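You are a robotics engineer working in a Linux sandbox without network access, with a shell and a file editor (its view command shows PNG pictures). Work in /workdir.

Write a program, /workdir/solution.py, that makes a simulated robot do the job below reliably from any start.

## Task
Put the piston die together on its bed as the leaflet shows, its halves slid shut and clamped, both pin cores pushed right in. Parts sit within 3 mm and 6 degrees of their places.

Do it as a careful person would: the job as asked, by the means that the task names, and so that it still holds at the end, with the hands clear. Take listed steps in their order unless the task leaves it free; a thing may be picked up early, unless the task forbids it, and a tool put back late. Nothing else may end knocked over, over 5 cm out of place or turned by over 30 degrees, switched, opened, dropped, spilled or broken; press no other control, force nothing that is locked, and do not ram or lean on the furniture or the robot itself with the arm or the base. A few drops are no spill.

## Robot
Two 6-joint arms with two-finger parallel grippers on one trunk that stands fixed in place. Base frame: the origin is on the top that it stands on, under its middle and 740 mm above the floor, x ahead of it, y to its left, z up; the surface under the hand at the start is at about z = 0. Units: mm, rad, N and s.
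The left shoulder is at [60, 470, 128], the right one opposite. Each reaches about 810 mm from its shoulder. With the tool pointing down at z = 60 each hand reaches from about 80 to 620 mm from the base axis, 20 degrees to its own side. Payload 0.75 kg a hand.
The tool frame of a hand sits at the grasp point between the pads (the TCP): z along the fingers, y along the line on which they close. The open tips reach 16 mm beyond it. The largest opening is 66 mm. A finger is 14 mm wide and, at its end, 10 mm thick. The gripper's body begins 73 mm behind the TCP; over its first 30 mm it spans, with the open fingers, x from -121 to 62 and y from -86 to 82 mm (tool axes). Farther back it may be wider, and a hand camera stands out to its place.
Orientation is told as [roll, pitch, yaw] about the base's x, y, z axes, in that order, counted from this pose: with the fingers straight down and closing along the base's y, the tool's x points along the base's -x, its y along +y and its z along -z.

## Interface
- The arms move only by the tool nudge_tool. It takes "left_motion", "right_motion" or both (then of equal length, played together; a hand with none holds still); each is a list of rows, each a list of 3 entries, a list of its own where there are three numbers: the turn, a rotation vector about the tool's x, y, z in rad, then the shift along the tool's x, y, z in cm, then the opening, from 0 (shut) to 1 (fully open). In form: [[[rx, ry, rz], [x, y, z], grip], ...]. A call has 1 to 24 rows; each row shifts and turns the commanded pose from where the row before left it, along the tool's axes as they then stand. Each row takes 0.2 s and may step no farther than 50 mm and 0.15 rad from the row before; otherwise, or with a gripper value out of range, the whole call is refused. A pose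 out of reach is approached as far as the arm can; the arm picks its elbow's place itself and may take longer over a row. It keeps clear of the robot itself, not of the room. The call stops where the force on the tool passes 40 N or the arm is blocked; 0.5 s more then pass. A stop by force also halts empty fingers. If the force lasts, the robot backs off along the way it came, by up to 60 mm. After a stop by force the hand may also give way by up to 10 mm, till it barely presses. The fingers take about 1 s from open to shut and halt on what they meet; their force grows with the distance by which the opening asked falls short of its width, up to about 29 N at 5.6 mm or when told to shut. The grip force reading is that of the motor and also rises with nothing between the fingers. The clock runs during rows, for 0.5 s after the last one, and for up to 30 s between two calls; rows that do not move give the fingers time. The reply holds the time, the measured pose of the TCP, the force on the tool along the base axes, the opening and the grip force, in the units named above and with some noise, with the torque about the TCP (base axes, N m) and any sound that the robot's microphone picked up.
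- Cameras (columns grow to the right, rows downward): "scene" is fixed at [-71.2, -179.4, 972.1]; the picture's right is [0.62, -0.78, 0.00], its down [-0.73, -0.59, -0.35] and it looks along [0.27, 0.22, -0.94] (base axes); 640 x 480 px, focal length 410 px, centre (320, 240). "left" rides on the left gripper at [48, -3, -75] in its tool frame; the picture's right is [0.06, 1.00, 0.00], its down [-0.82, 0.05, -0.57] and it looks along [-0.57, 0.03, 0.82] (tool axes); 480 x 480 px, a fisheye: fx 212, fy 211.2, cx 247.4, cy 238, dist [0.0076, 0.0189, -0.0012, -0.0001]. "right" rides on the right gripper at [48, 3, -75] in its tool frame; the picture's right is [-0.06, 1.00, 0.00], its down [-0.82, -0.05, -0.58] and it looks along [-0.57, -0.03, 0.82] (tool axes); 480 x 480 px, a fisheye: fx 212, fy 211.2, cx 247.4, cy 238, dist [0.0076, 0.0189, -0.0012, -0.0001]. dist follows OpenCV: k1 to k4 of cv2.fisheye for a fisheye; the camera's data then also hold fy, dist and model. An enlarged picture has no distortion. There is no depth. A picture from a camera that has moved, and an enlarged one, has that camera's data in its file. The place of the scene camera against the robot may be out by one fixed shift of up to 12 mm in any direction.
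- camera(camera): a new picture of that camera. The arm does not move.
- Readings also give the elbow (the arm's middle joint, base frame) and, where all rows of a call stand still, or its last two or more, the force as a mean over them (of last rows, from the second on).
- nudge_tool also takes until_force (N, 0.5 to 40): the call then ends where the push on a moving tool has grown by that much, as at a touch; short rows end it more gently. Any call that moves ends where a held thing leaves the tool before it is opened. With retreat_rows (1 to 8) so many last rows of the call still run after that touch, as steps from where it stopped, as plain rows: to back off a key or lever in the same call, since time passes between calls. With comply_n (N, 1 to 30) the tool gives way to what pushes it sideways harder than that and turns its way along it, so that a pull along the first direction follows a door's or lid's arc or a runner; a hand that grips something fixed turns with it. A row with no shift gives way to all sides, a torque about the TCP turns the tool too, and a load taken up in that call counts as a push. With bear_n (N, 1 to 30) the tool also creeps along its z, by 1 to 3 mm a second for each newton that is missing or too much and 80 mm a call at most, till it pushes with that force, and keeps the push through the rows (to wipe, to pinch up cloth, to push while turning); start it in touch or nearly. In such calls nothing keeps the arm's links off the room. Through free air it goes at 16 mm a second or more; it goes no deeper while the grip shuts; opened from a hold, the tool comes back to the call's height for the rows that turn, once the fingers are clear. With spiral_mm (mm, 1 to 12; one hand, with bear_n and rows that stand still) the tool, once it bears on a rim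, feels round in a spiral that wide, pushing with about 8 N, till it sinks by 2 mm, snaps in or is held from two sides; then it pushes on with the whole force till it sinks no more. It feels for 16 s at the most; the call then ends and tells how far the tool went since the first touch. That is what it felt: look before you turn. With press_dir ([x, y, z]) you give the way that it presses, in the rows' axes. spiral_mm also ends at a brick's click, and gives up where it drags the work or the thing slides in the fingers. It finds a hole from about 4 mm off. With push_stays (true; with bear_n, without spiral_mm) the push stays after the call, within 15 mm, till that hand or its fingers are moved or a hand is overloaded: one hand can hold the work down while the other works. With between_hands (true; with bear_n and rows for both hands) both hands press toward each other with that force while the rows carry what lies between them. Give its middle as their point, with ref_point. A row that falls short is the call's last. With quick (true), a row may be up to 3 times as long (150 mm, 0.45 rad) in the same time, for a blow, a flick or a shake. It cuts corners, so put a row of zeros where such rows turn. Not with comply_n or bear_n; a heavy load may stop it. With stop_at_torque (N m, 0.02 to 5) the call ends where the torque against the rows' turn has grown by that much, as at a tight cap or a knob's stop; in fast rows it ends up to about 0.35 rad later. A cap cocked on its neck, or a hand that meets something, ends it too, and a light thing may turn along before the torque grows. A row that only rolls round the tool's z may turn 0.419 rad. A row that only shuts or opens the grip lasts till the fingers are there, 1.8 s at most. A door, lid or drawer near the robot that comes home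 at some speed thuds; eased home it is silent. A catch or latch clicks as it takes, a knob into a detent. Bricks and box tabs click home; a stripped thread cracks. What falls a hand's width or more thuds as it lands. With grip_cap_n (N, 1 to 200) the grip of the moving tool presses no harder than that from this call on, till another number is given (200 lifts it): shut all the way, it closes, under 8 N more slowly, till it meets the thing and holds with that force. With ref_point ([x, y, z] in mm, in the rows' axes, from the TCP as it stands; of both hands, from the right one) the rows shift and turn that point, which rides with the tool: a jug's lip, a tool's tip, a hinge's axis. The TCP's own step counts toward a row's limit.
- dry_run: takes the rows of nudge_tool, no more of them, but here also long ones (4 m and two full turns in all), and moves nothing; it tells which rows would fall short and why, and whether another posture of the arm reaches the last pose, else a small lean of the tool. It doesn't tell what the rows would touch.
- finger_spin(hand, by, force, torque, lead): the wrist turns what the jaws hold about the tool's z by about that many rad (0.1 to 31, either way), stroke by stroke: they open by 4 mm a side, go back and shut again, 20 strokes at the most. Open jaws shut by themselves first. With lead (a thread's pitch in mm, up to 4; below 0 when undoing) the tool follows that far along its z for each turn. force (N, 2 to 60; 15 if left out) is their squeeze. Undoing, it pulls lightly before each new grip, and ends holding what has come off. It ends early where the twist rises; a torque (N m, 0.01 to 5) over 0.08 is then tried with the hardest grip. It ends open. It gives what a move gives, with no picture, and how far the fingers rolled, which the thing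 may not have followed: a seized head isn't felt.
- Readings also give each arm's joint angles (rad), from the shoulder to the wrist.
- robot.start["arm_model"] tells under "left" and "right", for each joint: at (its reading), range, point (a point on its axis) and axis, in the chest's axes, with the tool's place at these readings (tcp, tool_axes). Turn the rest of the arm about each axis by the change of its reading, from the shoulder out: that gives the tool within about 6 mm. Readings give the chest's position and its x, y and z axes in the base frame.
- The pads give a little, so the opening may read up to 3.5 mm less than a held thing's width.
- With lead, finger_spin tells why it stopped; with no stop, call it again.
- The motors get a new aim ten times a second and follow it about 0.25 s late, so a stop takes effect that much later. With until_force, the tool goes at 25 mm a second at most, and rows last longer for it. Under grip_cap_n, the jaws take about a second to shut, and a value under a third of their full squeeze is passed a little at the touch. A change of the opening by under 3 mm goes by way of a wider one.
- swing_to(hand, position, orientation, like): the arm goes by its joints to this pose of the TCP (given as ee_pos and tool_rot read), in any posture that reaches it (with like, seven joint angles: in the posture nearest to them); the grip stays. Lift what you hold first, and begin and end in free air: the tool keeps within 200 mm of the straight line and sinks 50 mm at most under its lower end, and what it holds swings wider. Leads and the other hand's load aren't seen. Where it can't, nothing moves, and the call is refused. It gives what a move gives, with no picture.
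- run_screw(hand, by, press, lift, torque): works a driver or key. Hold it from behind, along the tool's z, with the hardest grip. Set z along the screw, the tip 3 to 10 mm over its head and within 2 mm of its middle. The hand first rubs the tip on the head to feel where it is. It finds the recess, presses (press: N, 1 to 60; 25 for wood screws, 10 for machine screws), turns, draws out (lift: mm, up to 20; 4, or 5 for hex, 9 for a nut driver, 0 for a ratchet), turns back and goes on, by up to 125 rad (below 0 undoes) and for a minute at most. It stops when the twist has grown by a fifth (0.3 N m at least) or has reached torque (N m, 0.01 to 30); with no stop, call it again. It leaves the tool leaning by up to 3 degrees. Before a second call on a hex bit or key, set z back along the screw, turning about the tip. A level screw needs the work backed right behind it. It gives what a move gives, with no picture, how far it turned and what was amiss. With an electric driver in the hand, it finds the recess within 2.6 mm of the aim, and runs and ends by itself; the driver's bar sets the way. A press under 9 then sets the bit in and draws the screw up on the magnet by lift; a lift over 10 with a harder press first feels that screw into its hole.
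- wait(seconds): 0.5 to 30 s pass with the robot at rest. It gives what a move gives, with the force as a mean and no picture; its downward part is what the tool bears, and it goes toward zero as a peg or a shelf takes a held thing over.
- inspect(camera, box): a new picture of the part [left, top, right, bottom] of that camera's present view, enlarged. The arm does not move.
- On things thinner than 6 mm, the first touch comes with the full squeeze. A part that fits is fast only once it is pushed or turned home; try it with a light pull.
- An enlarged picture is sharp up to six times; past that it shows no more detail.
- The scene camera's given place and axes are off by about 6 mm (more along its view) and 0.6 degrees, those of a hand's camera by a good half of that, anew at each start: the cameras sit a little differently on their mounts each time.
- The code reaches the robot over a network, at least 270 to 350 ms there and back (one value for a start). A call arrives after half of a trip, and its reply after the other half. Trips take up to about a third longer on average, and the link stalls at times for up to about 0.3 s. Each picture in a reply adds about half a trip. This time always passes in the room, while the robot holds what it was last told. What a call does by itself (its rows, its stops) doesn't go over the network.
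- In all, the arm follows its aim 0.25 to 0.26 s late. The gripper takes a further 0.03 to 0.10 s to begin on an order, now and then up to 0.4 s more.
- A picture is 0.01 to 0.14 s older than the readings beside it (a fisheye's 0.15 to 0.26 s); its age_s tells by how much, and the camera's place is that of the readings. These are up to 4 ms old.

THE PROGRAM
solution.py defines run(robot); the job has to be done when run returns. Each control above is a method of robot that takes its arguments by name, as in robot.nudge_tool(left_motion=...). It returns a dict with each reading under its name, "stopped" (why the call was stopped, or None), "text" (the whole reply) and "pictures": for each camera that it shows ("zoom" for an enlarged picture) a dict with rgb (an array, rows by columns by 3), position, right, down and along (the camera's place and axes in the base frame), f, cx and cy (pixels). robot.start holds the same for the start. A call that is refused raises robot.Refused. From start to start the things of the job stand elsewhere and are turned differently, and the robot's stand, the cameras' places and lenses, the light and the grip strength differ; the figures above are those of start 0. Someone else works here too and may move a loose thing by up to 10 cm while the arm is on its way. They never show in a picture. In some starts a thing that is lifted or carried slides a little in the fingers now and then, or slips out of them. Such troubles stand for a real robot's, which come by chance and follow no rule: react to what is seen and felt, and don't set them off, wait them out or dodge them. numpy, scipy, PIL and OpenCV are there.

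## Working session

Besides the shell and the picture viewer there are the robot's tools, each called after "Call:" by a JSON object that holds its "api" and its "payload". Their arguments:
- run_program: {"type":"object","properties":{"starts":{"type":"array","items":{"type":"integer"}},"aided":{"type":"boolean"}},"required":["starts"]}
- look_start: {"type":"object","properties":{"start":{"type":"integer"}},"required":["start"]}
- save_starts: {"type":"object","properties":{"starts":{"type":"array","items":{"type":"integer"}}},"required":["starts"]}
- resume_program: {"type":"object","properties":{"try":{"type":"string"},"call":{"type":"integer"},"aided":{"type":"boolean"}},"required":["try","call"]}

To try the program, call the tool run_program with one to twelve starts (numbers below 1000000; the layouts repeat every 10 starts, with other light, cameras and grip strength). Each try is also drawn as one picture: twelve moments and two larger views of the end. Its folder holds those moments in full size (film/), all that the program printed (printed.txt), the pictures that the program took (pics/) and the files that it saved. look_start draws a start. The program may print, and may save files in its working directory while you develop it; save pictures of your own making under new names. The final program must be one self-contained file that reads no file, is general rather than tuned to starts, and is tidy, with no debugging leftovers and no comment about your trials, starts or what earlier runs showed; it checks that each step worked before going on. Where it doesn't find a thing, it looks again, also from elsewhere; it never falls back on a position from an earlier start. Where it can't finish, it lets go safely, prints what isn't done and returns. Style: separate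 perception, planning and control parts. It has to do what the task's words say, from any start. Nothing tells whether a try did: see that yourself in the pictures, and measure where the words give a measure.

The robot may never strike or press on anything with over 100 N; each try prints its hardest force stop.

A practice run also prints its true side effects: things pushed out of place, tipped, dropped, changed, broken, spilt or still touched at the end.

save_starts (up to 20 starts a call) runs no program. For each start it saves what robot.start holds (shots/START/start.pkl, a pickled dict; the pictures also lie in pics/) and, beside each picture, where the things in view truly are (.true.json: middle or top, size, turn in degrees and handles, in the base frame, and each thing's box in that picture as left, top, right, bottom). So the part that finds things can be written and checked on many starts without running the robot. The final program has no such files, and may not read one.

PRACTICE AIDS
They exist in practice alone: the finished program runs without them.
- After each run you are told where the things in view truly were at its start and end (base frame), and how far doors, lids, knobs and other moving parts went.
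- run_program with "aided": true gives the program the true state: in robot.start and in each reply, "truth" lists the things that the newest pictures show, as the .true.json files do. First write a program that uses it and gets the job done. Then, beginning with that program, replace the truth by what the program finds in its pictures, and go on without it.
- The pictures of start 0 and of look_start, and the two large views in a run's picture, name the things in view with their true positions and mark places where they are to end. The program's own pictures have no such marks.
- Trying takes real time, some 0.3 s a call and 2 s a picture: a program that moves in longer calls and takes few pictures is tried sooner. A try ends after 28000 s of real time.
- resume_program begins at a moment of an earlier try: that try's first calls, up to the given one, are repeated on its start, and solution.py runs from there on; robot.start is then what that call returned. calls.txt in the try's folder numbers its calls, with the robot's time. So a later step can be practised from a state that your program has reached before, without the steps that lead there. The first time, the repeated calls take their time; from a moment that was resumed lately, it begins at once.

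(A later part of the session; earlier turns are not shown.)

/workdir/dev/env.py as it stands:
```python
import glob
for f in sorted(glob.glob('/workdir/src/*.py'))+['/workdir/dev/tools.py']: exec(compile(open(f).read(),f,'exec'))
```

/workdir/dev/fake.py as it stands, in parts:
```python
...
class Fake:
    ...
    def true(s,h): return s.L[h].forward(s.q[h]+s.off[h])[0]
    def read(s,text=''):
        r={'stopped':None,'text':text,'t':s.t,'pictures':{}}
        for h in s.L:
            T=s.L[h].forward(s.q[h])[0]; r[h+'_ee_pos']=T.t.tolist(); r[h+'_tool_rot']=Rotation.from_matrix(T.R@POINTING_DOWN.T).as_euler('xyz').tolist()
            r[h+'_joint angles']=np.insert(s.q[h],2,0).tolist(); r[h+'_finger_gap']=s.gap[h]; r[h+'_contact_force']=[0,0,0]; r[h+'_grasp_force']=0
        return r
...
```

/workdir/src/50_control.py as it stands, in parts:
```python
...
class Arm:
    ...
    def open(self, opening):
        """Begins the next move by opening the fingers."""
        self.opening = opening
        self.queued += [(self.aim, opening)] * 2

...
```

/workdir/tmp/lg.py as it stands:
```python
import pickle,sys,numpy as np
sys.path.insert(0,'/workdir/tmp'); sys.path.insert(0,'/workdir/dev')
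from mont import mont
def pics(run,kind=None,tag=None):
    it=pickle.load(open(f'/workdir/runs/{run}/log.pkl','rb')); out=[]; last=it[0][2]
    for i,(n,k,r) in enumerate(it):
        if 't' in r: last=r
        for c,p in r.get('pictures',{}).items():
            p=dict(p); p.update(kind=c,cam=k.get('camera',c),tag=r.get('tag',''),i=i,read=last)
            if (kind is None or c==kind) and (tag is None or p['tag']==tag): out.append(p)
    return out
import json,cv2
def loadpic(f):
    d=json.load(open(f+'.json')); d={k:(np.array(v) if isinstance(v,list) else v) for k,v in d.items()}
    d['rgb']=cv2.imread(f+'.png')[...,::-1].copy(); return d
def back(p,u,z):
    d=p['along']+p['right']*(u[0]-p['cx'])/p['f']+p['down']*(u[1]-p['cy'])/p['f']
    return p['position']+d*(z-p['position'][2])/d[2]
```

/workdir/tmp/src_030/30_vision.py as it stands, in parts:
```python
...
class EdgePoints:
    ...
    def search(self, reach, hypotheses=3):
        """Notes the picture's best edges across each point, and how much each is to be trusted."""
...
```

```bash
cd /workdir; cat runs/031_start54/printed.txt | sed -n '/== 3/,/== 10/p' | cut -c1-150; cat tmp/die.py; ls runs/031_start54/*.txt runs/031_start54/*.json
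```

```text
== 3 left half at call 82 t=203 wall=314 cpu=46
  [83] grasp left 3.60 0.06 [-1.  -0.1  0. ] [-1.   -0.03  0.  ]
  [88] at grasp [ 0.73  0.52 -1.07]
  [93] held True slip [ 0.52 -0.28 -0.19] [-0.72 -0.31  4.18] 11.0
  [95] line 4.92 [0.64 1.08 0.  ] 0.19
  [97] line 2.98 [0.42 1.64 0.  ] 0.19
  [99] line 2.31 [-0.05  1.61  0.  ] 0.24
  [101] line 1.04 [-0.1   0.34  0.  ] 0.29
  [102] feed 3.41 [-0.06  1.12  0.  ] [-0.2  0.8 -4.9]
  [103] feed -0.16 [0.1  0.65 0.  ] [-0.7  3.1 11.4]
  [105] slid -0.34 [-1.8  8.4 -4.2]
    judge [0.77 0.57]
  [107] done [ 0.68 -0.36  0.09] 0.15
== 4 right half at call 107 t=247 wall=364 cpu=51
  [109] grasp right 3.94 0.14 [-0.98 -0.18 -0.  ] [-1.   -0.03  0.  ]
  [114] at grasp [-0.44  0.41 -1.15]
  [116] look failed
  [119] held True  [ 0.19  0.09 -0.09] [ 0.64 -0.54 -1.85] 10.5
  [121] line 6.41 [-0.5  -0.37  0.  ] 0.67
  [122] feed 4.21 [-0.2   0.24  0.  ] [ 0.  -0.3 -5.4]
  [123] feed 0.14 [0.11 1.5  0.  ] [-0.4 -1.9  8. ]
  [125] slid -0.49 [-2.3 -9.8 -3.8]
    judge [0.75 0.69]
  [127] done [ 0.48  0.33 -0.05] 0.68
== 5 far clamp at call 127 t=289 wall=405 cpu=55
  [129] grasp left 3.80 0.02 [-0.99 -0.12 -0.  ] [-1.   -0.01 -0.  ]
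  [134] at grasp [ 0.55 -0.68 -0.89]
  [136] look failed
  [141] line 4.59 [ 1.11 -0.5   0.  ] 0.52
  [142] feed 14.72 [ 0.79 -1.17  0.  ] [ 0.4 -1.3  0.9]
  [143] feed 5.68 [ 1.99 -0.52  0.  ] [ 0.8 -0.4  0.9]
  [144] feed -0.67 [ 2.66 -0.45  0.  ] [ 0.5 -0.5 10.6]
    judge [0.44 0.64]
    judge [0.93 0.75]
  [146] done [ 2.5  -0.43  0.61] 0.40
== 6 near clamp at call 146 t=330 wall=443 cpu=58
  [147] grasp left 4.59 0.17 [-0.55  0.84  0.  ] [-0.02  1.   -0.  ]
  [152] at grasp [-1.55 -0.36 -0.52]
  [154] held True  [-0.24  0.19  0.44] [ 0.09  1.23 -0.62] 15.1
  [159] line 6.49 [ 0.26 -0.14  0.  ] 0.67
  [160] feed 14.25 [-0.03 -0.48  0.  ] [ 0.3 -0.2  0.5]
  [161] feed 4.65 [ 0.09 -0.59  0.  ] [-0.4 -0.6  1.3]
  [162] feed -0.06 [ 0.31 -0.8   0.  ] [ 0.2  0.9 11.8]
    judge [0.97 0.91]
  [164] done [0.24 0.12 0.67] 0.21
== 7 left pin core at call 164 t=364 wall=478 cpu=61
  [165] grasp left 34.49 0.88 [-0.01  1.    0.02] [-0.02  1.    0.  ]
  [170] at grasp [-0.18  1.13 -0.65]
  [172] held True  [-0.31  0.13 -0.14] [-0.04  1.48  0.06] 20.9
  [178] line 6.75 [-2.24 -0.06  0.41] 0.91
  [180] line 3.85 [-0.99 -0.03  0.72] 0.18
  [182] line 2.49 [-0.13 -0.    0.45] 0.38
  [183] feed 22.51 [-0.13 -0.   -0.45] [-0.7  4.1 -1.3]
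  [184] feed 13.18 [ 0.06  0.   -0.1 ] [-1.6  3.4 -0.4]
  [185] feed 2.65 [0.06 0.   0.11] [-0.4  4.8 -0.2]
  [186] feed -0.58 [ 0.11  0.   -0.03] [-3.4 12.7  4.6]
    judge [0.87 0.67]
  [188] done [-0.79 -0.07  0.58] 2.25
== 8 right pin core at call 188 t=409 wall=528 cpu=66
  [190] grasp right 8.45 0.14 [ 0.04 -1.   -0.  ] [ 0.02 -1.    0.  ]
  [195] at grasp [-0.12  0.2  -0.25]
  [197] held True  [ 0.08  0.09 -0.13] [0.75 1.74 0.29] 20.9
  [203] line 7.94 [ 1.77  0.04 -1.87] 1.32
  [205] line 4.36 [ 0.52  0.01 -1.67] 0.48
  [207] line 3.09 [ 0.8   0.02 -1.53] 0.22
  [209] line 2.40 [ 0.94  0.02 -1.19] 0.15
  [211] line 1.26 [ 0.4   0.01 -0.14] 0.07
  [212] feed 22.26 [0.4  0.01 0.56] [-1.4 -4.9 -1.4]
  [213] feed 12.55 [0.4  0.01 0.48] [-0.8 -4.3 -1.8]
  [214] feed 3.16 [0.56 0.01 0.69] [-1.6 -5.2 -0.8]
  [215] feed 0.45 [0.69 0.02 0.21] [ -4.2 -15.3   4.7]
    judge [0.87 0.7 ]
  [217] done [-0.78  0.23  0.48] 2.48
== 9 ring insert at call 217 t=464 wall=587 cpu=71
  [219] grasp left 13.82 0.06 [0.07 1.   0.  ] [-0.24 -0.97  0.  ]
  [225] at grasp [-1.11  0.6   0.17]
  [227] look failed
  [231] held True slip [-2.6  -0.11  1.71] [  0.97 -13.69  -0.4 ] 50.6
  [233] line 4.26 [-0.26  0.86  0.  ] 0.09
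  [235] held True  [ 0.51 -0.33 -0.37] [-1.63 -0.87 -0.18] 50.6
  [235] line 4.97 [-0.98  0.59  0.  ] 1.91
  [237] held True  [-0.57  0.3   0.51] [1.6  0.82 0.22] 50.6
  [237] line 2.02 [-0.56 -0.31  0.  ] 1.80
  [238] feed 7.05 [-0.1  -0.03  0.  ] [-3.6  4.1 -0.6]
  [242] pressed [-0.73  1.13 -5.14] [-0.8  4.4 17.7]
  [243] pressed [-0.83  1.13 -4.41] [-1.7  6.7 18.9]
  [244] !! stopped in row 4 (left hand): the held thing left the tool; the commanded pose is now the measured one None left joints allow a turn about 
    judge [0.8  0.53]
  [246] done [-0.15 -0.93  1.6 ] 1.92
== 10 left dowel at call 246 t=532 wall=659 cpu=83
import sys,pickle,numpy as np,re
np.set_printoptions(precision=2,suppress=True,linewidth=170)
for run in sys.argv[1:]:
    d='/workdir/runs/'+run; S=pickle.load(open(d+'/states.pkl','rb'))
    marks=[(int(m[2]),m[1]) for m in re.finditer(r'== \d+ (.*) at call (\d+)',open(d+'/printed.txt').read())]+[(max(S),'end')]
    print(run)
    for c,name in marks[4:]:
        k=max(x for x in S if x<=c); th={n:p for _,n,p,f in S[k]['things']}
        bt,bR=th['bed']; out=[]
        for n in('left half','right half'):
            t,R=th[n]; rel=bR.T@(t-bt); Q=bR.T@R
            out.append(f'{rel[0]:5.2f} {rel[1]:6.2f} {rel[2]-21.7:5.2f} yaw {np.degrees(np.arctan2(Q[1,0],Q[0,0])):5.2f}')
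        print(f'  before {name:16s} {k:4d}',' | '.join(out))
runs/031_start54/calls.txt
runs/031_start54/printed.txtls: cannot access 'runs/031_start54/*.json': No such file or directory
```

```bash
cd /workdir; cat runs/031_start53/printed.txt | sed -n '/== 1 /,/== 2 /p;/== 7 /,/== 8 /p' | cut -c1-150; echo; sed -n '/== 3 /,/== 4 /p;/== 11 /,/== 12 /p' runs/031_start60/printed.txt | cut -c1-150
```

```text
== 1 left side core at call 39 t=115 wall=245 cpu=39
  [40] grasp left 6.81 0.08 [-1.   -0.01  0.  ] [-1.   -0.01  0.  ]
  [46] at grasp [ 0.18  0.34 -1.38]
  [48] held True  [-0.06 -0.19  0.6 ] [ 0.25  0.15 -1.05] 10.5
  [49] !! stopped in row 12 (left hand): the held thing left the tool; the commanded pose is now the measured one None left joints allow a turn about 
left side core: the side core slipped out of the fingers
  [52] found side core [276.89 400.91  21.27] 0.47 1.29
  [53] grasp left 6.88 0.47 [-1.   -0.02 -0.  ] [-1.   -0.01  0.  ]
  [58] at grasp [-0.84  0.62  0.28]
  [66] line 4.53 [-1.09  0.34  0.  ] 0.49
  [68] line 3.90 [-1.12  0.53  0.  ] 0.41
  [70] line 1.42 [-0.81  0.12  0.  ] 0.25
  [71] feed 11.80 [-0.27 -0.46  0.  ] [-0.7 -0.6  0.9]
  [72] feed 3.49 [-0.42 -0.12  0.  ] [-1.6  1.2  2.2]
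  [73] feed 1.80 [-0.46 -1.04 -0.  ] [-2.7  4.6 12.3]
  [74] feed 1.79 [-0.5  -1.04 -0.  ] [-1.9  3.7 12.4]
  [75] held True  [-0.13  0.17  0.15] [-1.22  0.15 -0.38] 10.6
  [75] fed 1.75 [-0.5  -0.13  0.  ]
    judge [0.93 0.81]
  [77] done [-0.05 -0.19  1.86] 0.15
== 2 wedge core at call 77 t=190 wall=314 cpu=49
== 7 left pin core at call 187 t=418 wall=527 cpu=67
  [188] grasp left 16.81 0.06 [-0.  1.  0.] [-0.01  1.    0.  ]
  [193] at grasp [-0.07  0.42  1.11]
  [195] held True  [-0.27  0.23  0.11] [-1.2   1.24 -0.7 ] 20.9
  [196] !! stopped in row 14 (left hand): the held thing left the tool; the commanded pose is now the measured one None left joints allow a turn about
left pin core: the pin core slipped out of the fingers
  [199] found pin core [226.34 333.16  10.79] 90.00 123.75
  [200] grasp left 9.20 0.00 [-0.83 -0.56 -0.  ] [-0.01  1.    0.  ]
  [205] at grasp [ 0.01 -0.31  0.7 ]
  [207] held True  [-0.05  0.33 -0.13] [-1.86  0.56  0.06] 21.0
  [211] held True  [ 0.33 -0.04  0.41] [-0.11  3.08 -0.1 ] 21.0
  [213] line 5.59 [ 0.14  0.   -0.31] 0.28
  [214] feed 21.55 [0.32 0.   0.14] [-1.8  4.1 -0.7]
  [215] feed 11.57 [-0.03 -0.    0.06] [-1.3  5.1 -0.2]
  [216] feed 1.09 [0.08 0.   0.28] [-1.7  5.5 -0.8]
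  [217] feed -0.09 [ 0.51  0.01 -0.16] [-3.3 11.3  3.9]
    judge [0.85 0.57]
  [219] done [ 0.53 -0.27  0.62] 0.40
== 8 right pin core at call 219 t=490 wall=593 cpu=76

== 3 left half at call 81 t=206 wall=307 cpu=42
  [82] grasp left 3.73 0.03 [ 0.98 -0.18  0.  ] [ 1.    0.04 -0.  ]
  [87] at grasp [-0.29  0.01 -0.58]
  [90] !! stopped in row 14 (left hand): the held thing left the tool; the commanded pose is now the measured one None left joints allow a turn about 
left half: the left half slipped out of the fingers
  [94] found left half [225.72 158.78  -0.05] 0.06 -6.10
  [95] grasp left 3.82 0.06 [ 0.99 -0.11  0.  ] [ 1.    0.04 -0.  ]
  [101] at grasp [ 1.    0.33 -1.05]
  [106] held True slip [-0.51  0.93 -0.  ] [0.51 0.76 4.83] 11.1
  [108] line 4.98 [-0.59  0.56  0.  ] 0.13
  [109] feed 4.97 [ 0.24 -0.65 -0.  ] [-0.4 -0.8 -5.3]
  [110] feed 0.18 [ 0.23 -1.79 -0.  ] [-1.2  1.3  9.3]
  [112] slid -0.49 [-2.5  8.3 -4.3]
    judge [0.77 0.59]
  [114] done [ 0.47 -0.54  0.9 ] 0.54
== 4 right half at call 114 t=281 wall=376 cpu=51
== 11 right dowel at call 281 t=652 wall=751 cpu=92
  [282] grasp right 3.36 0.76 [-0.28  0.96  0.  ] [ 0.84  0.54 -0.  ]
right dowel: the dowel isn't where it was
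  [289] found dowel [ 220.82 -341.21    5.82] 1.04 1.47
  [290] grasp right 3.40 1.04 [-0.28  0.96  0.01] [1.   0.04 0.  ]
  [295] at grasp [-0.45 -0.21  0.14]
  [297] held True  [1.25 0.5  0.32] [0.04 3.14 3.36] 8.8
  [303] held True slip [-1.24 -0.41  0.37] [ 0.32 -4.08 -0.24] 8.8
  [305] line 5.50 [ 0.82 -0.25  0.  ] 0.40
  [307] line 1.43 [ 0.93 -0.53  0.  ] 0.20
  [309] line 1.73 [ 1.13 -0.75  0.  ] 0.10
  [311] line 2.13 [ 0.65 -0.53  0.  ] 0.22
  [313] line 0.96 [ 0.33 -0.04  0.  ] 0.26
  [314] feed 8.92 [0.16 0.17 0.  ] [1.6 3.7 5.1]
  [315] feed 5.79 [ 0.17 -0.01  0.  ] [1.6 3.5 1.1]
  [316] feed 0.93 [0.56 0.15 0.  ] [1.2 2.4 8.3]
    judge [0.81 0.52]
  [318] done [ 0.04 -0.08  0.46] 0.33
== 12 foam filter at call 318 t=739 wall=844 cpu=104
```

```bash
cd /workdir; sed -n '/== 4 /,/== 5 /p' runs/031_start55/printed.txt | cut -c1-150; echo; sed -n '/== 10 /,/== 11 /p' runs/031_start58/printed.txt | cut -c1-150;  echo; sed -n '/== 9 /,/== 10 /p' runs/031_start52/printed.txt | cut -c1-150; tail -5 runs/031_start53/printed.txt; sed -n 45,56p runs/031_start53/calls.txt | cut -c1-250
```

```text
== 4 right half at call 106 t=242 wall=336 cpu=48
  [109] grasp right 3.73 0.08 [ 0.98 -0.18  0.  ] [ 1.   -0.05 -0.  ]
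right half: the right half isn't where it was
  [117] found right half [ 292.03 -139.1    -0.03] 0.02 -19.88
  [118] grasp right 3.89 0.02 [ 0.94 -0.34 -0.  ] [ 1.   -0.05 -0.  ]
  [124] at grasp [ 0.79 -0.21 -0.31]
  [129] held True slip [-0.52 -0.89 -0.05] [-0.31  0.52 -4.65] 10.9
  [131] line 5.96 [ 0.3  -0.75  0.  ] 0.60
  [132] feed 3.51 [ 0.2  -0.28  0.  ] [-0.4 -0.4 -5.5]
  [133] feed 0.23 [ 0.35  1.19 -0.  ] [ 1.  -1.1  8.7]
  [135] slid -0.32 [ -3.6 -10.   -4.4]
    judge [0.81 0.69]
  [137] done [ 0.41  0.11 -0.03] 0.24
== 5 far clamp at call 137 t=314 wall=398 cpu=56

== 10 left dowel at call 286 t=621 wall=722 cpu=80
  [289] grasp right 3.49 0.06 [ 0.73 -0.68 -0.  ] [ 0.73 -0.69 -0.  ]
left dowel: the dowel isn't where it was
  [297] found dowel [ 270.38 -433.71    3.79] 0.44 1.77
  [298] grasp right 3.58 0.44 [-0.88  0.47 -0.01] [ 0.52 -0.85 -0.  ]
  [303] at grasp [-0.21  0.05  1.69]
  [305] at grasp [-1.    0.09 -1.5 ]
  [306] at grasp [-1.04  0.55 -1.61]
  [307] at grasp [-1.23  0.64 -1.65]
  [309] held True  [-0.07 -0.1  -0.02] [ 1.5  -0.28 -0.17] 8.6
  [315] line 6.94 [-0.39  1.    0.  ] 0.56
  [317] line 4.14 [-0.49  0.39  0.  ] 0.66
  [318] feed 5.96 [-0.22 -0.27  0.  ] [0.7 1.7 1.3]
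  [319] feed -0.64 [-0.04  0.51  0.  ] [-1.1 -1.  13.8]
    judge [0.92 0.6 ]
  [321] done [0.09 0.   0.78] 0.23
== 11 right dowel at call 321 t=701 wall=796 cpu=90

== 9 ring insert at call 222 t=483 wall=588 cpu=69
  [224] grasp left 11.22 0.03 [-0.29  0.96 -0.  ] [ 0.49  0.87 -0.  ]
  [229] look failed
  [230] at grasp [-0.51 -0.63  0.54]
ring insert: the fingers missed the ring insert
  [237] found ring insert [ 35.92 209.19  -0.01] 0.01 2.80
  [238] grasp left 11.23 0.01 [ 0.84  0.54 -0.  ] [ 0.49  0.87 -0.  ]
  [244] at grasp [ 0.28  0.24 -0.48]
  [246] look failed
  [246] held True  [-0.13  0.11  0.49] [ 0.23 -1.17 -0.39] 50.5
  [252] line 4.72 [ 0.08 -0.06  0.  ] 0.67
  [253] feed 7.55 [ 0.23 -0.43  0.  ] [-0.7  0.1  3.5]
  [254] feed 4.60 [ 0.21 -0.37  0.  ] [-1.5  1.7  8.5]
  [258] pressed [-0.32  0.37  0.34] [-0.7  2.4 10.3]
    judge [0.83 0.69]
  [261] done [-0.21 -0.24 -0.32] 1.21
== 10 left dowel at call 261 t=572 wall=664 cpu=79
  [432] feed -0.48 [ 0.39  0.53 -0.01] [ 3.1 10.   2.5]
  [433] feed -0.47 [ 0.42  0.43 -0.01] [3.4 8.  3.4]
    judge [0.94 0.58]
  [435] done [-0.46 -0.56 -0.36] 0.67
end 986.8 1170.7597317695618 {'swing_to': 0.9, 'nudge_tool': 528.7, 'camera': 69.3, 'dry_run': 25.8, 'inspect': 185.6}
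45 129.1 s inspect
46 131.8 s nudge_tool
47 133.3 s nudge_tool
48 133.7 s inspect
49 137.4 s nudge_tool
50 137.9 s dry_run
51 141.8 s nudge_tool
52 142.2 s camera
53 148.4 s dry_run
54 151.8 s nudge_tool
55 152.1 s camera
56 154.8 s nudge_tool
```

```bash
cd /workdir; python - <<'P'
import pickle,numpy as np
np.set_printoptions(precision=1,suppress=True,linewidth=170)
for r,cs in (('031_start58',(280,291,297,303,330)),('031_start60',(275,283,289,295))):
    S=pickle.load(open(f'runs/{r}/states.pkl','rb'))
    for c in cs:
        k=min(x for x in S if x>=c)
        print(r,k,[(n,p[0]) for _,n,p,f in S[k]['things'] if 'dowel' in n])
P
cat tmp/v.py
```

```text
031_start58 281 [('dowel rack', array([ 246.3, -434.6,    0.1])), ('dowel', array([ 221.9, -435.5,    3.8])), ('dowel', array([ 271.1, -434. ,    3.8]))]
031_start58 292 [('dowel rack', array([ 246.2, -434.3,    0.2])), ('dowel', array([ 221.9, -435.5,    3.8])), ('dowel', array([ 271.1, -434. ,    3.8]))]
031_start58 297 [('dowel rack', array([ 246.2, -434.4,    0.2])), ('dowel', array([ 221.9, -435.5,    3.8]))]
031_start58 309 [('dowel rack', array([ 246.4, -434.5,    0.1])), ('dowel', array([ 221.8, -435.3,    4.4]))]
031_start58 330 [('dowel rack', array([ 246.5, -434.3,    0.1])), ('dowel', array([239.3, -22.1,  60.5]))]
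031_start60 275 [('dowel rack', array([ 246. , -340.5,   -0.5])), ('dowel', array([ 220.3, -341.3,    5.8]))]
031_start60 285 [('dowel rack', array([ 245.8, -340.6,   -0.5])), ('dowel', array([ 220.3, -341.3,    5.8])), ('dowel', array([237.9,  71.8,  61.2]))]
031_start60 289 [('dowel rack', array([ 245.8, -340.5,   -0.5])), ('dowel', array([237.9,  71.8,  61.2]))]
031_start60 297 [('dowel rack', array([ 245.5, -340.6,   -0.5])), ('dowel', array([237.9,  71.8,  61.2]))]
# v.py RUN[:start] calls... : raw + dotted overlay, enlarged 
import sys; exec(open('/workdir/dev/env.py').read())
a=sys.argv[1].split(':'); R=Run(int(a[0]),*(a[1:])); ims=[]
for c in sys.argv[2:]:
    c,*cr=map(int,c.split(',')); x,y,s=cr or (0,0,480)
    v=R.view(c)
    for b in v[2]: b.placement.information=None
    v[1].information=None
    ps=fit([v],(3,),7)[0]; k=640/s
    im=cv2.resize(gam(v[0].rgb,.65)[y:y+s,x:x+s],(640,640),interpolation=cv2.INTER_CUBIC)
    for u in ps.pixels(): cv2.circle(im,tuple(np.rint((u+.5-[x,y])*k-.5).astype(int).tolist()),1,(0,255,0),-1)
    cv2.putText(im,str(c),(4,16),0,.5,(255,255,0),1); ims.append(im)
n=min(len(ims),2 if len(ims)<=4 else 3)
while len(ims)%n: ims.append(ims[0]*0)
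cv2.imwrite('/workdir/tmp/m.png',np.vstack([np.hstack(ims[i:i+n]) for i in range(0,len(ims),n)])[...,::-1])
```

```bash
cd /workdir; sed -n 286,298p runs/031_start58/calls.txt | cut -c1-100; python - <<'P'
import pickle,numpy as np
for r in ('031_start58','031_start60'):
    S=pickle.load(open(f'/workdir/runs/{r}/states.pkl','rb')); print([k for k in S if 280<k<300])
P
OMP_NUM_THREADS=1 python tmp/v.py 31:58 292 294 297 301
```

```text
286 621.4 s inspect
287 629.9 s nudge_tool
288 631.0 s nudge_tool
289 631.6 s dry_run
290 638.0 s nudge_tool
291 639.6 s nudge_tool
292 640.0 s camera
293 643.1 s nudge_tool
294 643.6 s dry_run
295 649.9 s nudge_tool
296 651.0 s nudge_tool
297 651.4 s camera
298 654.7 s dry_run
[281, 286, 292, 297]
[281, 285, 289, 292, 294, 297]Traceback (most recent call last):
  File "/workdir/tmp/v.py", line 6, in <module>
    v=R.view(c)
  File "/workdir/dev/tools.py", line 97, in view
    st=s.states[c]; cam=Placement(Pose(*st['cam']),(2,2,2,1,1,1)); out=[]
       ~~~~~~~~^^^
KeyError: 294
```

```bash
cd /workdir; OMP_NUM_THREADS=1 python tmp/v.py 31:58 281 292 297; cp tmp/m.png tmp/m1.png; OMP_NUM_THREADS=1 python tmp/v.py 31:60 285 289 292 294
```

```text
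(no output)
```

View /workdir/tmp/m1.png

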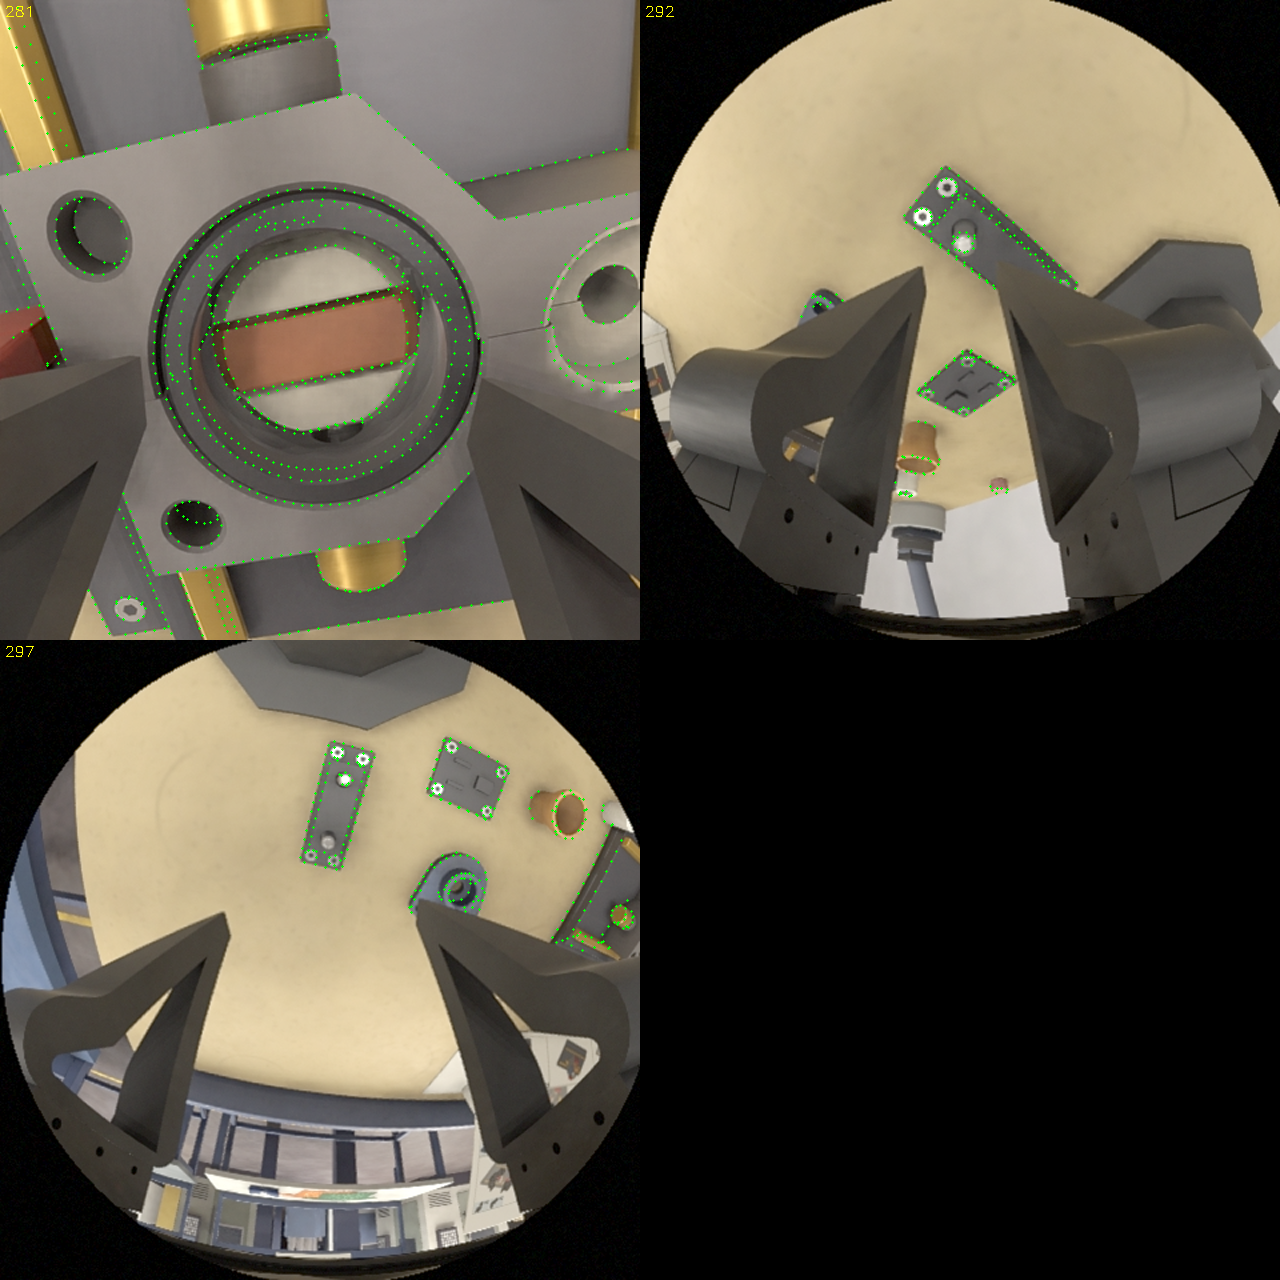

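```bash
cd /workdir; cat > tmp/rel.py <<'P'
# rel.py RUNPREFIX name : pose estimates of fitted things relative to the bed, before each later seat
import sys,pickle,numpy as np,re,glob
np.set_printoptions(precision=1,suppress=True,linewidth=200,floatmode='fixed')
for d in sorted(glob.glob('/workdir/runs/'+sys.argv[1]+'*')):
    S=pickle.load(open(d+'/states.pkl','rb'))
    marks=[(int(m[2]),m[1]) for m in re.finditer(r'== \d+ (.*) at call (\d+)',open(d+'/printed.txt').read())]+[(max(S),'end')]
    for name in sys.argv[2:]:
      name,ax=name.split(':'); ax=int(ax); out=[]
      for c,_ in marks[5:]:
        ks=[x for x in S if x>c]; k=min(ks) if ks else max(S); th=S[k]['things']; bt,bR=[p for _,n,p,f in th if n=='bed'][0]
        v=sorted((bR.T@(p[0]-bt))[ax] for _,n,p,f in th if name in n and f)
        out.append('/'.join(f'{x:.1f}' for x in v))
      print(d[-2:],name,' '.join(o for o in out if o))
P
python tmp/rel.py 031 half:1 "pin core:1"; python tmp/rel.py 031 clamp:0 | cut -c1-60;  python tmp/rel.py 031 half:0 | cut -c1-100
```

```text
50 half 0.3/0.4 -0.4/0.2 -0.2/-0.1 -0.2/-0.1 -0.6/-0.1 0.0/0.2 -0.5/-0.2 -0.4/-0.0 0.1/0.7 -0.1/0.7 0.1/0.8 0.1/0.8
50 pin core 44.5 -44.2/44.5 -44.3/44.7 -44.3/44.5 -44.0/44.6 -43.6/44.3 -44.0/45.0 -44.1/45.6 -43.7/44.9
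51 half 0.2/0.4 0.4/0.6 0.3/0.4 0.3/0.4 -0.2/0.2 -0.2/-0.1 -0.0/0.0 -0.5/-0.3 -0.2/-0.0 -0.2/-0.2 -0.2/0.1 -0.3/-0.1
51 pin core 45.5 -44.4/45.5 -44.3/44.7 -44.5/44.7 -44.1/44.5 -44.1/44.7 -44.5/44.3 -45.0/44.3 -45.0/44.3
52 half 0.2/0.5 -0.0/0.3 0.3/0.3 -0.0/0.2 -0.3/0.0 -0.4/-0.3 -0.1/0.2 -0.6/0.1 -0.3/0.5 -0.6/0.6 -0.5/0.5 -0.3/0.5
52 pin core 44.5 -44.8/44.5 -44.3/43.8 -44.3/44.7 -44.0/44.4 -44.9/44.4 -44.7/45.3 -44.6/45.3 -44.6/44.6
53 half 0.2/0.5 0.1/0.4 0.0/0.4 -0.1/-0.0 -0.1/0.2 0.3/0.4 0.2/0.8 0.3/0.5 -0.0/0.6 -0.2/0.4 -0.1/0.4 -0.2/0.1
53 pin core 44.6 -44.5/44.8 -43.2/44.3 -43.3/44.2 -43.6/44.5 -43.3/45.1 -43.3/44.4 -43.8/45.4 -43.5/44.8
54 half 0.2/0.3 0.1/0.6 0.4/0.7 0.1/0.5 -0.6/-0.0 -0.9/0.5 -0.5/0.6 -1.0/0.2 -1.3/-0.1 -1.1/0.1 -1.1/0.2 -1.0/0.2
54 pin core 44.9 -44.8/44.9 -44.9/43.9 -44.9/43.8 -45.7/43.7 -45.6/44.1 -45.7/44.0 -45.9/44.4 -45.7/44.2
55 half -0.0/0.1 -0.2/0.3 0.1/0.4 -0.1/0.2 -0.2/0.2 -0.2/0.1 -0.1/0.6 0.1/0.6 0.3/0.4 0.5/0.5 0.1/0.5 0.0/0.2
55 pin core 44.7 -44.5/44.7 -43.9/43.9 -43.8/44.1 -44.1/43.9 -44.1/44.0 -44.4/44.2 -44.2/44.0 -44.2/44.3
56 half 0.4/0.5 0.2/0.3 -0.5/0.4 0.1/0.2 0.1/0.4 -0.1/0.1 0.0/0.2 0.1/0.6 -0.2/0.9 -0.1/1.1 0.1/1.2 0.3/1.3
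56 pin core 45.1 -44.2/45.1 -44.2/44.1 -44.2/45.2 -43.8/44.8 -44.6/44.8 -44.4/46.4 -44.4/46.6 -44.1/45.7
57 half 0.4/0.5 0.6/0.6 0.4/0.7 -0.3/0.7 0.1/0.1 0.4/0.5 0.4/0.5 0.3/0.5 0.3/0.3 0.5/0.5 0.4/0.7 0.3/0.5
57 pin core 44.8 -44.7/44.8 -45.1/44.2 -44.8/44.7 -44.5/44.3 -44.3/44.8 -45.0/44.9 -45.4/44.9 -43.7/44.5
58 half 0.4/0.9 0.2/0.4 -0.0/0.1 -0.0/0.3 -0.2/-0.1 0.2/0.2 0.3/0.4 0.1/0.2 0.3/0.5 0.1/0.1 0.2/0.7 0.2/0.7
58 pin core 45.2 -44.9/45.4 -44.1/43.9 -44.2/43.9 -44.2/43.7 -44.5/44.5 -44.3/43.9 -44.3/44.5 -44.6/44.7
59 half 0.3/0.4 0.2/0.4 -0.0/0.2 0.0/0.1 -0.3/0.1 0.1/0.4 -0.0/0.3 0.1/0.3 0.2/0.4 0.1/0.4 0.4/0.5 0.2/0.5
59 pin core 44.3 -44.6/44.3 -44.1/44.2 -43.6/44.9 -43.7/44.8 -44.2/44.2 -44.1/43.7 -44.3/44.5 -43.7/44.5
60 half 0.4/1.0 0.5/0.5 0.3/0.4 0.3/0.3 -0.2/0.4 0.1/0.2 0.3/0.6 0.1/1.0 0.3/1.2 0.0/0.7 0.1/0.8 0.0/0.8
60 pin core 44.9 -44.2/44.9 -44.0/45.1 -44.1/44.8 -43.8/44.9 -43.8/45.3 -43.8/45.7 -43.8/45.9 -44.0/45.0
67 half -0.1/0.2 0.2/0.5 0.1/0.3 -0.1/0.2 -0.1/0.1 0.4/0.5 0.1/0.6 0.5/0.5 0.2/0.7 0.6/1.2 0.3/1.0 0.2/1.0
67 pin core 44.8 -44.0/44.8 -45.7/44.3 -45.6/45.0 -45.4/45.0 -46.0/44.8 -46.1/45.0 -46.6/45.1 -46.2/44.8
50 clamp 51.7 -76.0/51.7 -76.0/51.6 -76.0/51.6 -75.9/50.9 -7
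51 clamp 51.5 -75.5/51.4 -75.6/51.3 -75.6/51.3 -75.4/50.9 -7
52 clamp 51.8 -76.2/51.9 -76.3/51.7 -76.4/51.7 -76.7/50.9 -7
53 clamp 51.9 -75.4/51.8 -75.0/51.8 -75.0/51.8 -75.0/51.4 -7
54 clamp 53.9 -76.4/54.1 -76.5/54.0 -76.5/54.0 -76.5/53.6 -7
55 clamp 52.7 -76.4/52.9 -76.5/52.7 -76.5/52.7 -76.2/51.9 -7
56 clamp 50.0 -76.2/50.2 -76.3/50.2 -76.1/50.2 -75.6/49.3 -7
57 clamp 52.0 -76.1/52.0 -76.2/51.8 -76.2/51.8 -76.0/51.3 -7
58 clamp 52.2 -76.1/52.2 -76.1/52.2 -75.9/52.2 -75.7/51.9 -7
59 clamp 51.7 -75.5/51.6 -75.3/51.5 -75.3/51.5 -75.2/51.0 -7
60 clamp 52.6 -76.6/52.6 -76.6/52.6 -76.6/52.6 -76.7/52.1 -7
67 clamp 51.6 -76.5/51.6 -76.5/51.5 -76.5/51.5 -76.7/51.6 -7
50 half 0.2/0.3 0.3/0.5 0.2/0.3 0.3/0.6 0.2/0.7 0.4/0.4 0.2/0.5 0.3/0.3 -0.1/0.4 -0.0/0.2 -0.2/0.4 -
51 half -0.2/0.2 0.0/0.4 -0.1/0.2 0.2/0.4 0.4/0.7 0.3/0.4 0.3/0.4 0.0/0.1 0.0/0.2 0.4/0.6 0.4/0.5 0.
52 half 0.5/0.6 0.2/0.3 0.5/0.6 0.5/0.9 0.1/0.8 0.2/0.3 0.3/0.4 0.1/0.3 0.1/0.2 -1.3/0.3 -1.3/0.0 0.
53 half 0.1/0.1 0.2/0.3 -0.5/-0.2 -0.1/0.4 -0.2/0.3 0.1/0.4 0.1/0.7 0.0/0.3 -0.2/0.1 -0.1/0.3 0.1/0.
54 half 0.4/0.5 0.4/0.5 0.2/0.3 0.5/0.5 0.3/0.3 0.2/0.5 0.2/0.6 0.3/0.7 0.0/0.2 -0.4/0.7 -0.6/0.5 -0
55 half 0.2/0.4 0.2/0.5 0.4/0.5 0.5/0.7 0.8/0.8 0.4/0.5 0.6/0.7 0.2/0.3 0.1/0.1 -0.1/0.3 0.0/0.2 0.6
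56 half -0.1/0.3 -0.0/0.3 -0.1/0.2 0.3/0.6 -0.3/0.2 0.2/0.6 0.2/0.5 0.2/0.2 -0.5/0.1 -0.3/0.2 -0.3/0
57 half -0.0/0.3 0.1/0.2 0.2/0.3 0.2/0.3 -0.1/0.0 0.2/0.4 0.3/0.3 0.1/0.3 -0.1/0.0 -0.6/0.1 0.1/0.4 
58 half -0.3/0.4 -0.4/0.5 -0.6/0.3 -0.1/0.7 -0.0/0.9 -0.2/0.5 -0.3/0.3 -0.4/0.2 -0.6/-0.1 0.1/0.4 -0
59 half 0.3/0.6 -0.1/0.1 -0.3/0.0 0.2/0.4 0.4/0.4 0.1/0.2 -0.8/0.5 -0.1/0.4 -0.3/0.4 0.3/1.1 0.1/0.6
60 half -0.1/-0.0 0.3/0.4 0.0/0.0 0.1/0.2 -0.5/-0.2 0.1/0.3 0.3/0.5 0.1/0.4 -0.0/0.3 -0.1/0.5 -0.0/0
67 half 0.3/0.5 0.1/0.3 0.2/0.3 0.1/0.1 -0.1/-0.1 0.2/0.3 0.3/0.4 0.2/0.4 0.1/0.1 -0.3/0.2 0.2/0.4 0
```

```bash
cd /workdir; cat > tmp/done.py <<'P'
import sys,re,glob,collections,numpy as np
np.set_printoptions(precision=1,suppress=True,linewidth=220,floatmode='fixed')
rows=collections.defaultdict(list)
for pat in sys.argv[1:]:
  for d in sorted(glob.glob(f'/workdir/runs/{pat}*')):
    seat=None
    for l in open(d+'/printed.txt').read().split('\n'):
        m=re.match(r'== (\d+) (.*) at call',l)
        if m: seat=(int(m[1]),m[2]); cur={}; rows[seat].append(cur); continue
        m=re.search(r'\] (done|feed|line) ([-\d.]*) ?\[([^\]]*)\] ?([-\d.]*)',l)
        if m and seat: cur[m[1]]=np.array(m[3].split(),float); cur[m[1]+'x']=float(m[2] or m[4] or 0)
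for seat in sorted(rows):
    r=[c for c in rows[seat] if 'done' in c and 'feed' in c]
    f=lambda k:np.array([c[k] for c in r])
    print(f'{seat[0]:2d} {seat[1][:15]:15s} line',f('line').mean(0),'feed',f('feed').mean(0),f('feed').std(0),f'left {f("feedx").mean():.1f}','done',f('done').mean(0),f('done').std(0),np.abs(f('done')).max(0),f'turn {f("donex").max():.1f}')
P
python tmp/done.py 031
```

```text
 0 right side core line [ 0.2 -0.2  0.0] feed [-0.2 -0.4  0.0] [0.3 0.3 0.0] left 0.1 done [-0.0  0.2  0.6] [0.2 0.2 0.4] [0.4 0.4 1.4] turn 0.9
 1 left side core  line [ 0.1 -0.3  0.0] feed [-0.2 -0.3  0.0] [0.2 0.3 0.0] left 0.2 done [ 0.0 -0.1  0.7] [0.1 0.1 0.7] [0.3 0.2 1.9] turn 1.1
 2 wedge core      line [0.3 0.2 0.0] feed [ 0.2 -1.8  0.0] [0.2 0.4 0.0] left 0.3 done [ 0.1 -0.2  0.8] [0.2 0.2 0.1] [0.4 0.6 1.0] turn 1.1
 3 left half       line [0.0 0.2 0.0] feed [ 0.2 -1.0  0.0] [0.3 0.9 0.0] left 0.1 done [ 0.4 -0.5  0.3] [0.4 0.1 0.3] [0.9 0.6 0.9] turn 1.1
 4 right half      line [-0.3 -0.3  0.0] feed [0.3 1.3 0.0] [0.3 0.7 0.0] left 0.4 done [0.3 0.4 0.0] [0.2 0.2 0.2] [0.6 1.0 0.4] turn 0.7
 5 far clamp       line [ 0.3 -0.3  0.0] feed [ 0.6 -0.7  0.0] [1.1 0.3 0.0] left -0.2 done [ 0.6 -0.4  0.2] [0.9 0.3 0.5] [2.5 0.6 1.1] turn 1.6
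 6 near clamp      line [-0.1 -0.2  0.0] feed [ 0.4 -0.7  0.0] [0.5 0.4 0.0] left -0.2 done [-0.3  0.0 -0.3] [0.8 0.2 1.0] [1.7 0.4 1.5] turn 2.1
 7 left pin core   line [-0.0  0.0  0.0] feed [ 0.4  0.0 -0.2] [0.3 0.0 0.3] left -0.2 done [-0.7  0.0  0.7] [1.0 0.2 0.2] [2.7 0.4 1.1] turn 2.7
 8 right pin core  line [ 0.3  0.0 -0.0] feed [ 0.4  0.0 -0.6] [0.3 0.0 0.5] left 0.6 done [-0.0  0.2  0.4] [0.5 0.1 0.3] [0.8 0.5 0.8] turn 2.5
 9 ring insert     line [-0.4  0.1  0.0] feed [ 0.1 -0.1  0.0] [0.3 0.2 0.0] left 6.1 done [0.2 0.2 0.9] [0.3 0.5 0.7] [0.8 0.9 1.8] turn 1.9
10 left dowel      line [ 0.0 -0.0  0.0] feed [0.2 0.8 0.0] [0.4 0.5 0.0] left -0.4 done [ 0.1 -0.0  0.7] [0.3 0.2 0.3] [0.5 0.5 1.5] turn 1.1
11 right dowel     line [-0.1  0.0  0.0] feed [0.4 0.5 0.0] [0.5 0.4 0.0] left 0.7 done [ 0.1 -0.1  0.6] [0.2 0.2 0.2] [0.5 0.5 1.0] turn 0.3
12 foam filter     line [ 0.2 -0.1  0.0] feed [-0.5  0.7  0.0] [0.4 0.5 0.0] left 1.4 done [0.3 0.2 1.9] [0.4 0.2 0.3] [0.9 0.6 2.6] turn 1.8
13 crown die       line [0.2 0.1 0.0] feed [0.3 1.0 0.0] [0.4 0.6 0.0] left 0.7 done [0.6 0.7 0.5] [0.5 0.5 0.4] [1.5 1.4 1.1] turn 1.7
14 pouring cup     line [-0.1 -0.0  0.0] feed [-0.1  0.7  0.0] [0.4 0.6 0.0] left 0.7 done [0.3 0.3 1.0] [0.4 0.5 0.2] [0.8 1.0 1.4] turn 0.7
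15 feeder sleeve   line [0.1 0.1 0.0] feed [-0.1  0.4 -0.0] [0.3 0.5 0.0] left -0.5 done [-0.1 -0.1 -0.3] [0.2 0.2 0.3] [0.5 0.6 0.7] turn 1.3
```

```bash
cd /workdir; python - <<'P'
import json,glob
seen={}
for f in glob.glob('shots/0/pics/*.true.json')+glob.glob('shots/1/pics/*.true.json'):
    d=json.load(open(f))
    for t in (d if isinstance(d,list) else d.get('things',d)):
        seen.setdefault(t.get('name'),t)
for n,t in seen.items(): print({k:v for k,v in t.items() if k not in('box',)})
P
grep -H -A1 -B3 "done" runs/031_*/printed.txt | grep -E "done \[ ?-(2\.|1\.[5-9])"; cat dev/tools.py | sed -n 80,120p
```

```text
{'name': 'side core', 'centre': [275.0, 421.0, 28.0], 'size': [11.0, 36.0, 46.0], 'yaw': 90.0, 'tilt': 0, 'foot_top_z': [5.0, 51.0]}
{'name': 'wedge core', 'centre': [275.0, 370.0, 28.0], 'size': [12.0, 38.0, 46.0], 'yaw': -90.0, 'tilt': 0, 'foot_top_z': [5.0, 51.0]}
{'name': 'left die half', 'centre': [235.0, 186.0, 24.0], 'size': [44.0, 150.0, 48.0], 'yaw': -103.0, 'tilt': 0, 'foot_top_z': [0.0, 48.0]}
{'name': 'die clamp', 'centre': [69.0, 140.0, 17.0], 'size': [30.0, 16.0, 34.0], 'yaw': -73.0, 'tilt': 0, 'foot_top_z': [0.0, 34.0]}
{'name': 'pin core', 'centre': [170.0, 336.0, 15.0], 'size': [22.0, 22.0, 44.0], 'yaw': 0.0, 'tilt': 90, 'foot_top_z': [4.0, 26.0]}
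{'name': 'dowel', 'centre': [206.0, -335.0, 19.0], 'size': [10.0, 10.0, 30.0], 'yaw': -90.0, 'tilt': 0, 'foot_top_z': [4.0, 34.0]}
{'name': 'right die half', 'centre': [268.0, -101.0, 24.0], 'size': [44.0, 150.0, 48.0], 'yaw': -106.0, 'tilt': 0, 'foot_top_z': [0.0, 48.0]}
{'name': 'ring insert', 'centre': [32.0, 334.0, 5.0], 'size': [52.0, 52.0, 10.0], 'yaw': -81.0, 'tilt': 0, 'foot_top_z': [0.0, 10.0]}
{'name': 'crown die', 'centre': [368.0, -226.0, 12.0], 'size': [73.0, 70.0, 24.0], 'yaw': -96.0, 'tilt': 0, 'foot_top_z': [0.0, 24.0]}
{'name': 'feeder sleeve', 'centre': [9.0, -105.0, 18.0], 'size': [26.0, 26.0, 36.0], 'yaw': -66.0, 'tilt': 0, 'foot_top_z': [0.0, 36.0]}
{'name': 'foam filter', 'centre': [8.0, -162.0, 9.0], 'size': [24.0, 24.0, 17.0], 'yaw': -98.0, 'tilt': 0, 'foot_top_z': [0.0, 17.0]}
{'name': 'pouring cup', 'centre': [41.0, -274.0, 20.0], 'size': [42.0, 42.0, 40.0], 'yaw': -121.0, 'tilt': 0, 'foot_top_z': [0.0, 40.0]}
runs/031_start51/printed.txt:  [195] done [-2.68  0.05  1.1 ] 0.01
runs/031_start53/printed.txt:  [187] done [-1.67  0.22 -1.39] 1.81
runs/031_start58/printed.txt:  [232] done [-2.28  0.37  1.1 ] 0.39
runs/031_start59/printed.txt:  [166] done [-1.59  0.22 -1.23] 1.89
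import pickle
class _Lazy(dict):
    def __getitem__(s,k): return cv2.imdecode(dict.__getitem__(s,'png'),1) if k=='rgb' else dict.__getitem__(s,k)
def load_log(d):
    L=pickle.load(open(d+'/log.pkl','rb'))
    for f in glob.glob(d+'/logpics*.pkl'):
        for i,ps in pickle.load(open(f,'rb')).items():
            for c,p in ps.items(): L[i][2]['pictures'][c]=_Lazy(L[i][2]['pictures'][c],png=p)
    return L
class Run:
    def __init__(s,n,start="*"):
        s.dir=glob.glob(f"/workdir/runs/{n:03d}_start{start}")[0]; s.log=load_log(s.dir); s.states=pickle.load(open(s.dir+'/states.pkl','rb'))
    def picture(s,c):
        st=s.states[c]; d=list(s.log[st['i']][2]['pictures'].values())[0]
        return Picture(d,Picture(s.log[0][2]['pictures'][st['hand']]).table,'zoom' not in s.log[st['i']][2]['pictures'])
    def view(s,c,shapes={},spread=(2,2,2,3,3,3),shared=None):
        """picture, camera, bodies; things free; shared: dict idx->Placement"""
        st=s.states[c]; cam=Placement(Pose(*st['cam']),(2,2,2,1,1,1)); out=[]
        def mk(name,pl,**k): return shapes[name].body(pl,**k) if name in shapes else Body(KINDS[name].mesh,pl,**k)
        for idx,name,p,_ in st['things']:
            pl=Placement(Pose(*p),None if name=='bed' else FIXED if name in SEATS else spread)
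            if shared is not None: pl=shared.setdefault(idx,pl)
            out.append(mk(name,pl))
        if st['held']: out.append(mk(st['held'][0],Placement(Pose(*st['held'][1]),spread)))
        return s.picture(c),cam,out+gripper_bodies(cam,cam.pose.inverse@Pose(*st['tool']),st['gap'])
def sheet(sets,cols=4,size=440,g=.7):
    ims=[]
    for p in sets:
        q=copy.copy(p); q.picture=copy.copy(p.picture); q.picture.rgb=gam(p.picture.rgb,g); im=overlay(q,1); ims.append(im if im.shape[0]==im.shape[1]==size else cv2.resize(im[:,(im.shape[1]-im.shape[0])//2:][:,:im.shape[0]],(size,size),interpolation=cv2.INTER_AREA))
    while len(ims)%cols: ims.append(ims[0]*0)
    cv2.imwrite('/workdir/tmp/m.png',np.vstack([np.hstack(ims[i:i+cols]) for i in range(0,len(ims),cols)])[...,::-1])
```

```bash
cd /workdir; OMP_NUM_THREADS=1 python tmp/v.py 31:51 195; cp tmp/m.png tmp/m1.png;  OMP_NUM_THREADS=1 python tmp/v.py 31:58 232; cp tmp/m.png tmp/m2.png; grep -A22 "== 12" runs/031_start50/printed.txt | grep -E "done|fed"; grep -A22 "== 12" runs/031_start53/printed.txt | grep -E "done|fed"
```

```text
  [302] fed 1.10 [-0.44  0.55  0.  ]
  [304] done [-0.18  0.46  1.76] 0.99
  [345] fed 1.97 [-0.19  0.59  0.  ]
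  [347] done [ 0.54 -0.15  2.21] 1.21
```

```bash
cd /workdir; OMP_NUM_THREADS=1 python tmp/v.py 31:50 304; cp tmp/m.png tmp/m3.png; OMP_NUM_THREADS=1 python tmp/v.py 31:53 187;  python - <<'P'
import cv2,numpy as np
a=[cv2.imread(f'/workdir/tmp/{n}.png') for n in('m1','m2','m3','m')]
cv2.imwrite('/workdir/tmp/m.png',np.vstack([np.hstack(a[:2]),np.hstack(a[2:])]))
P
```

```text
(no output)
```

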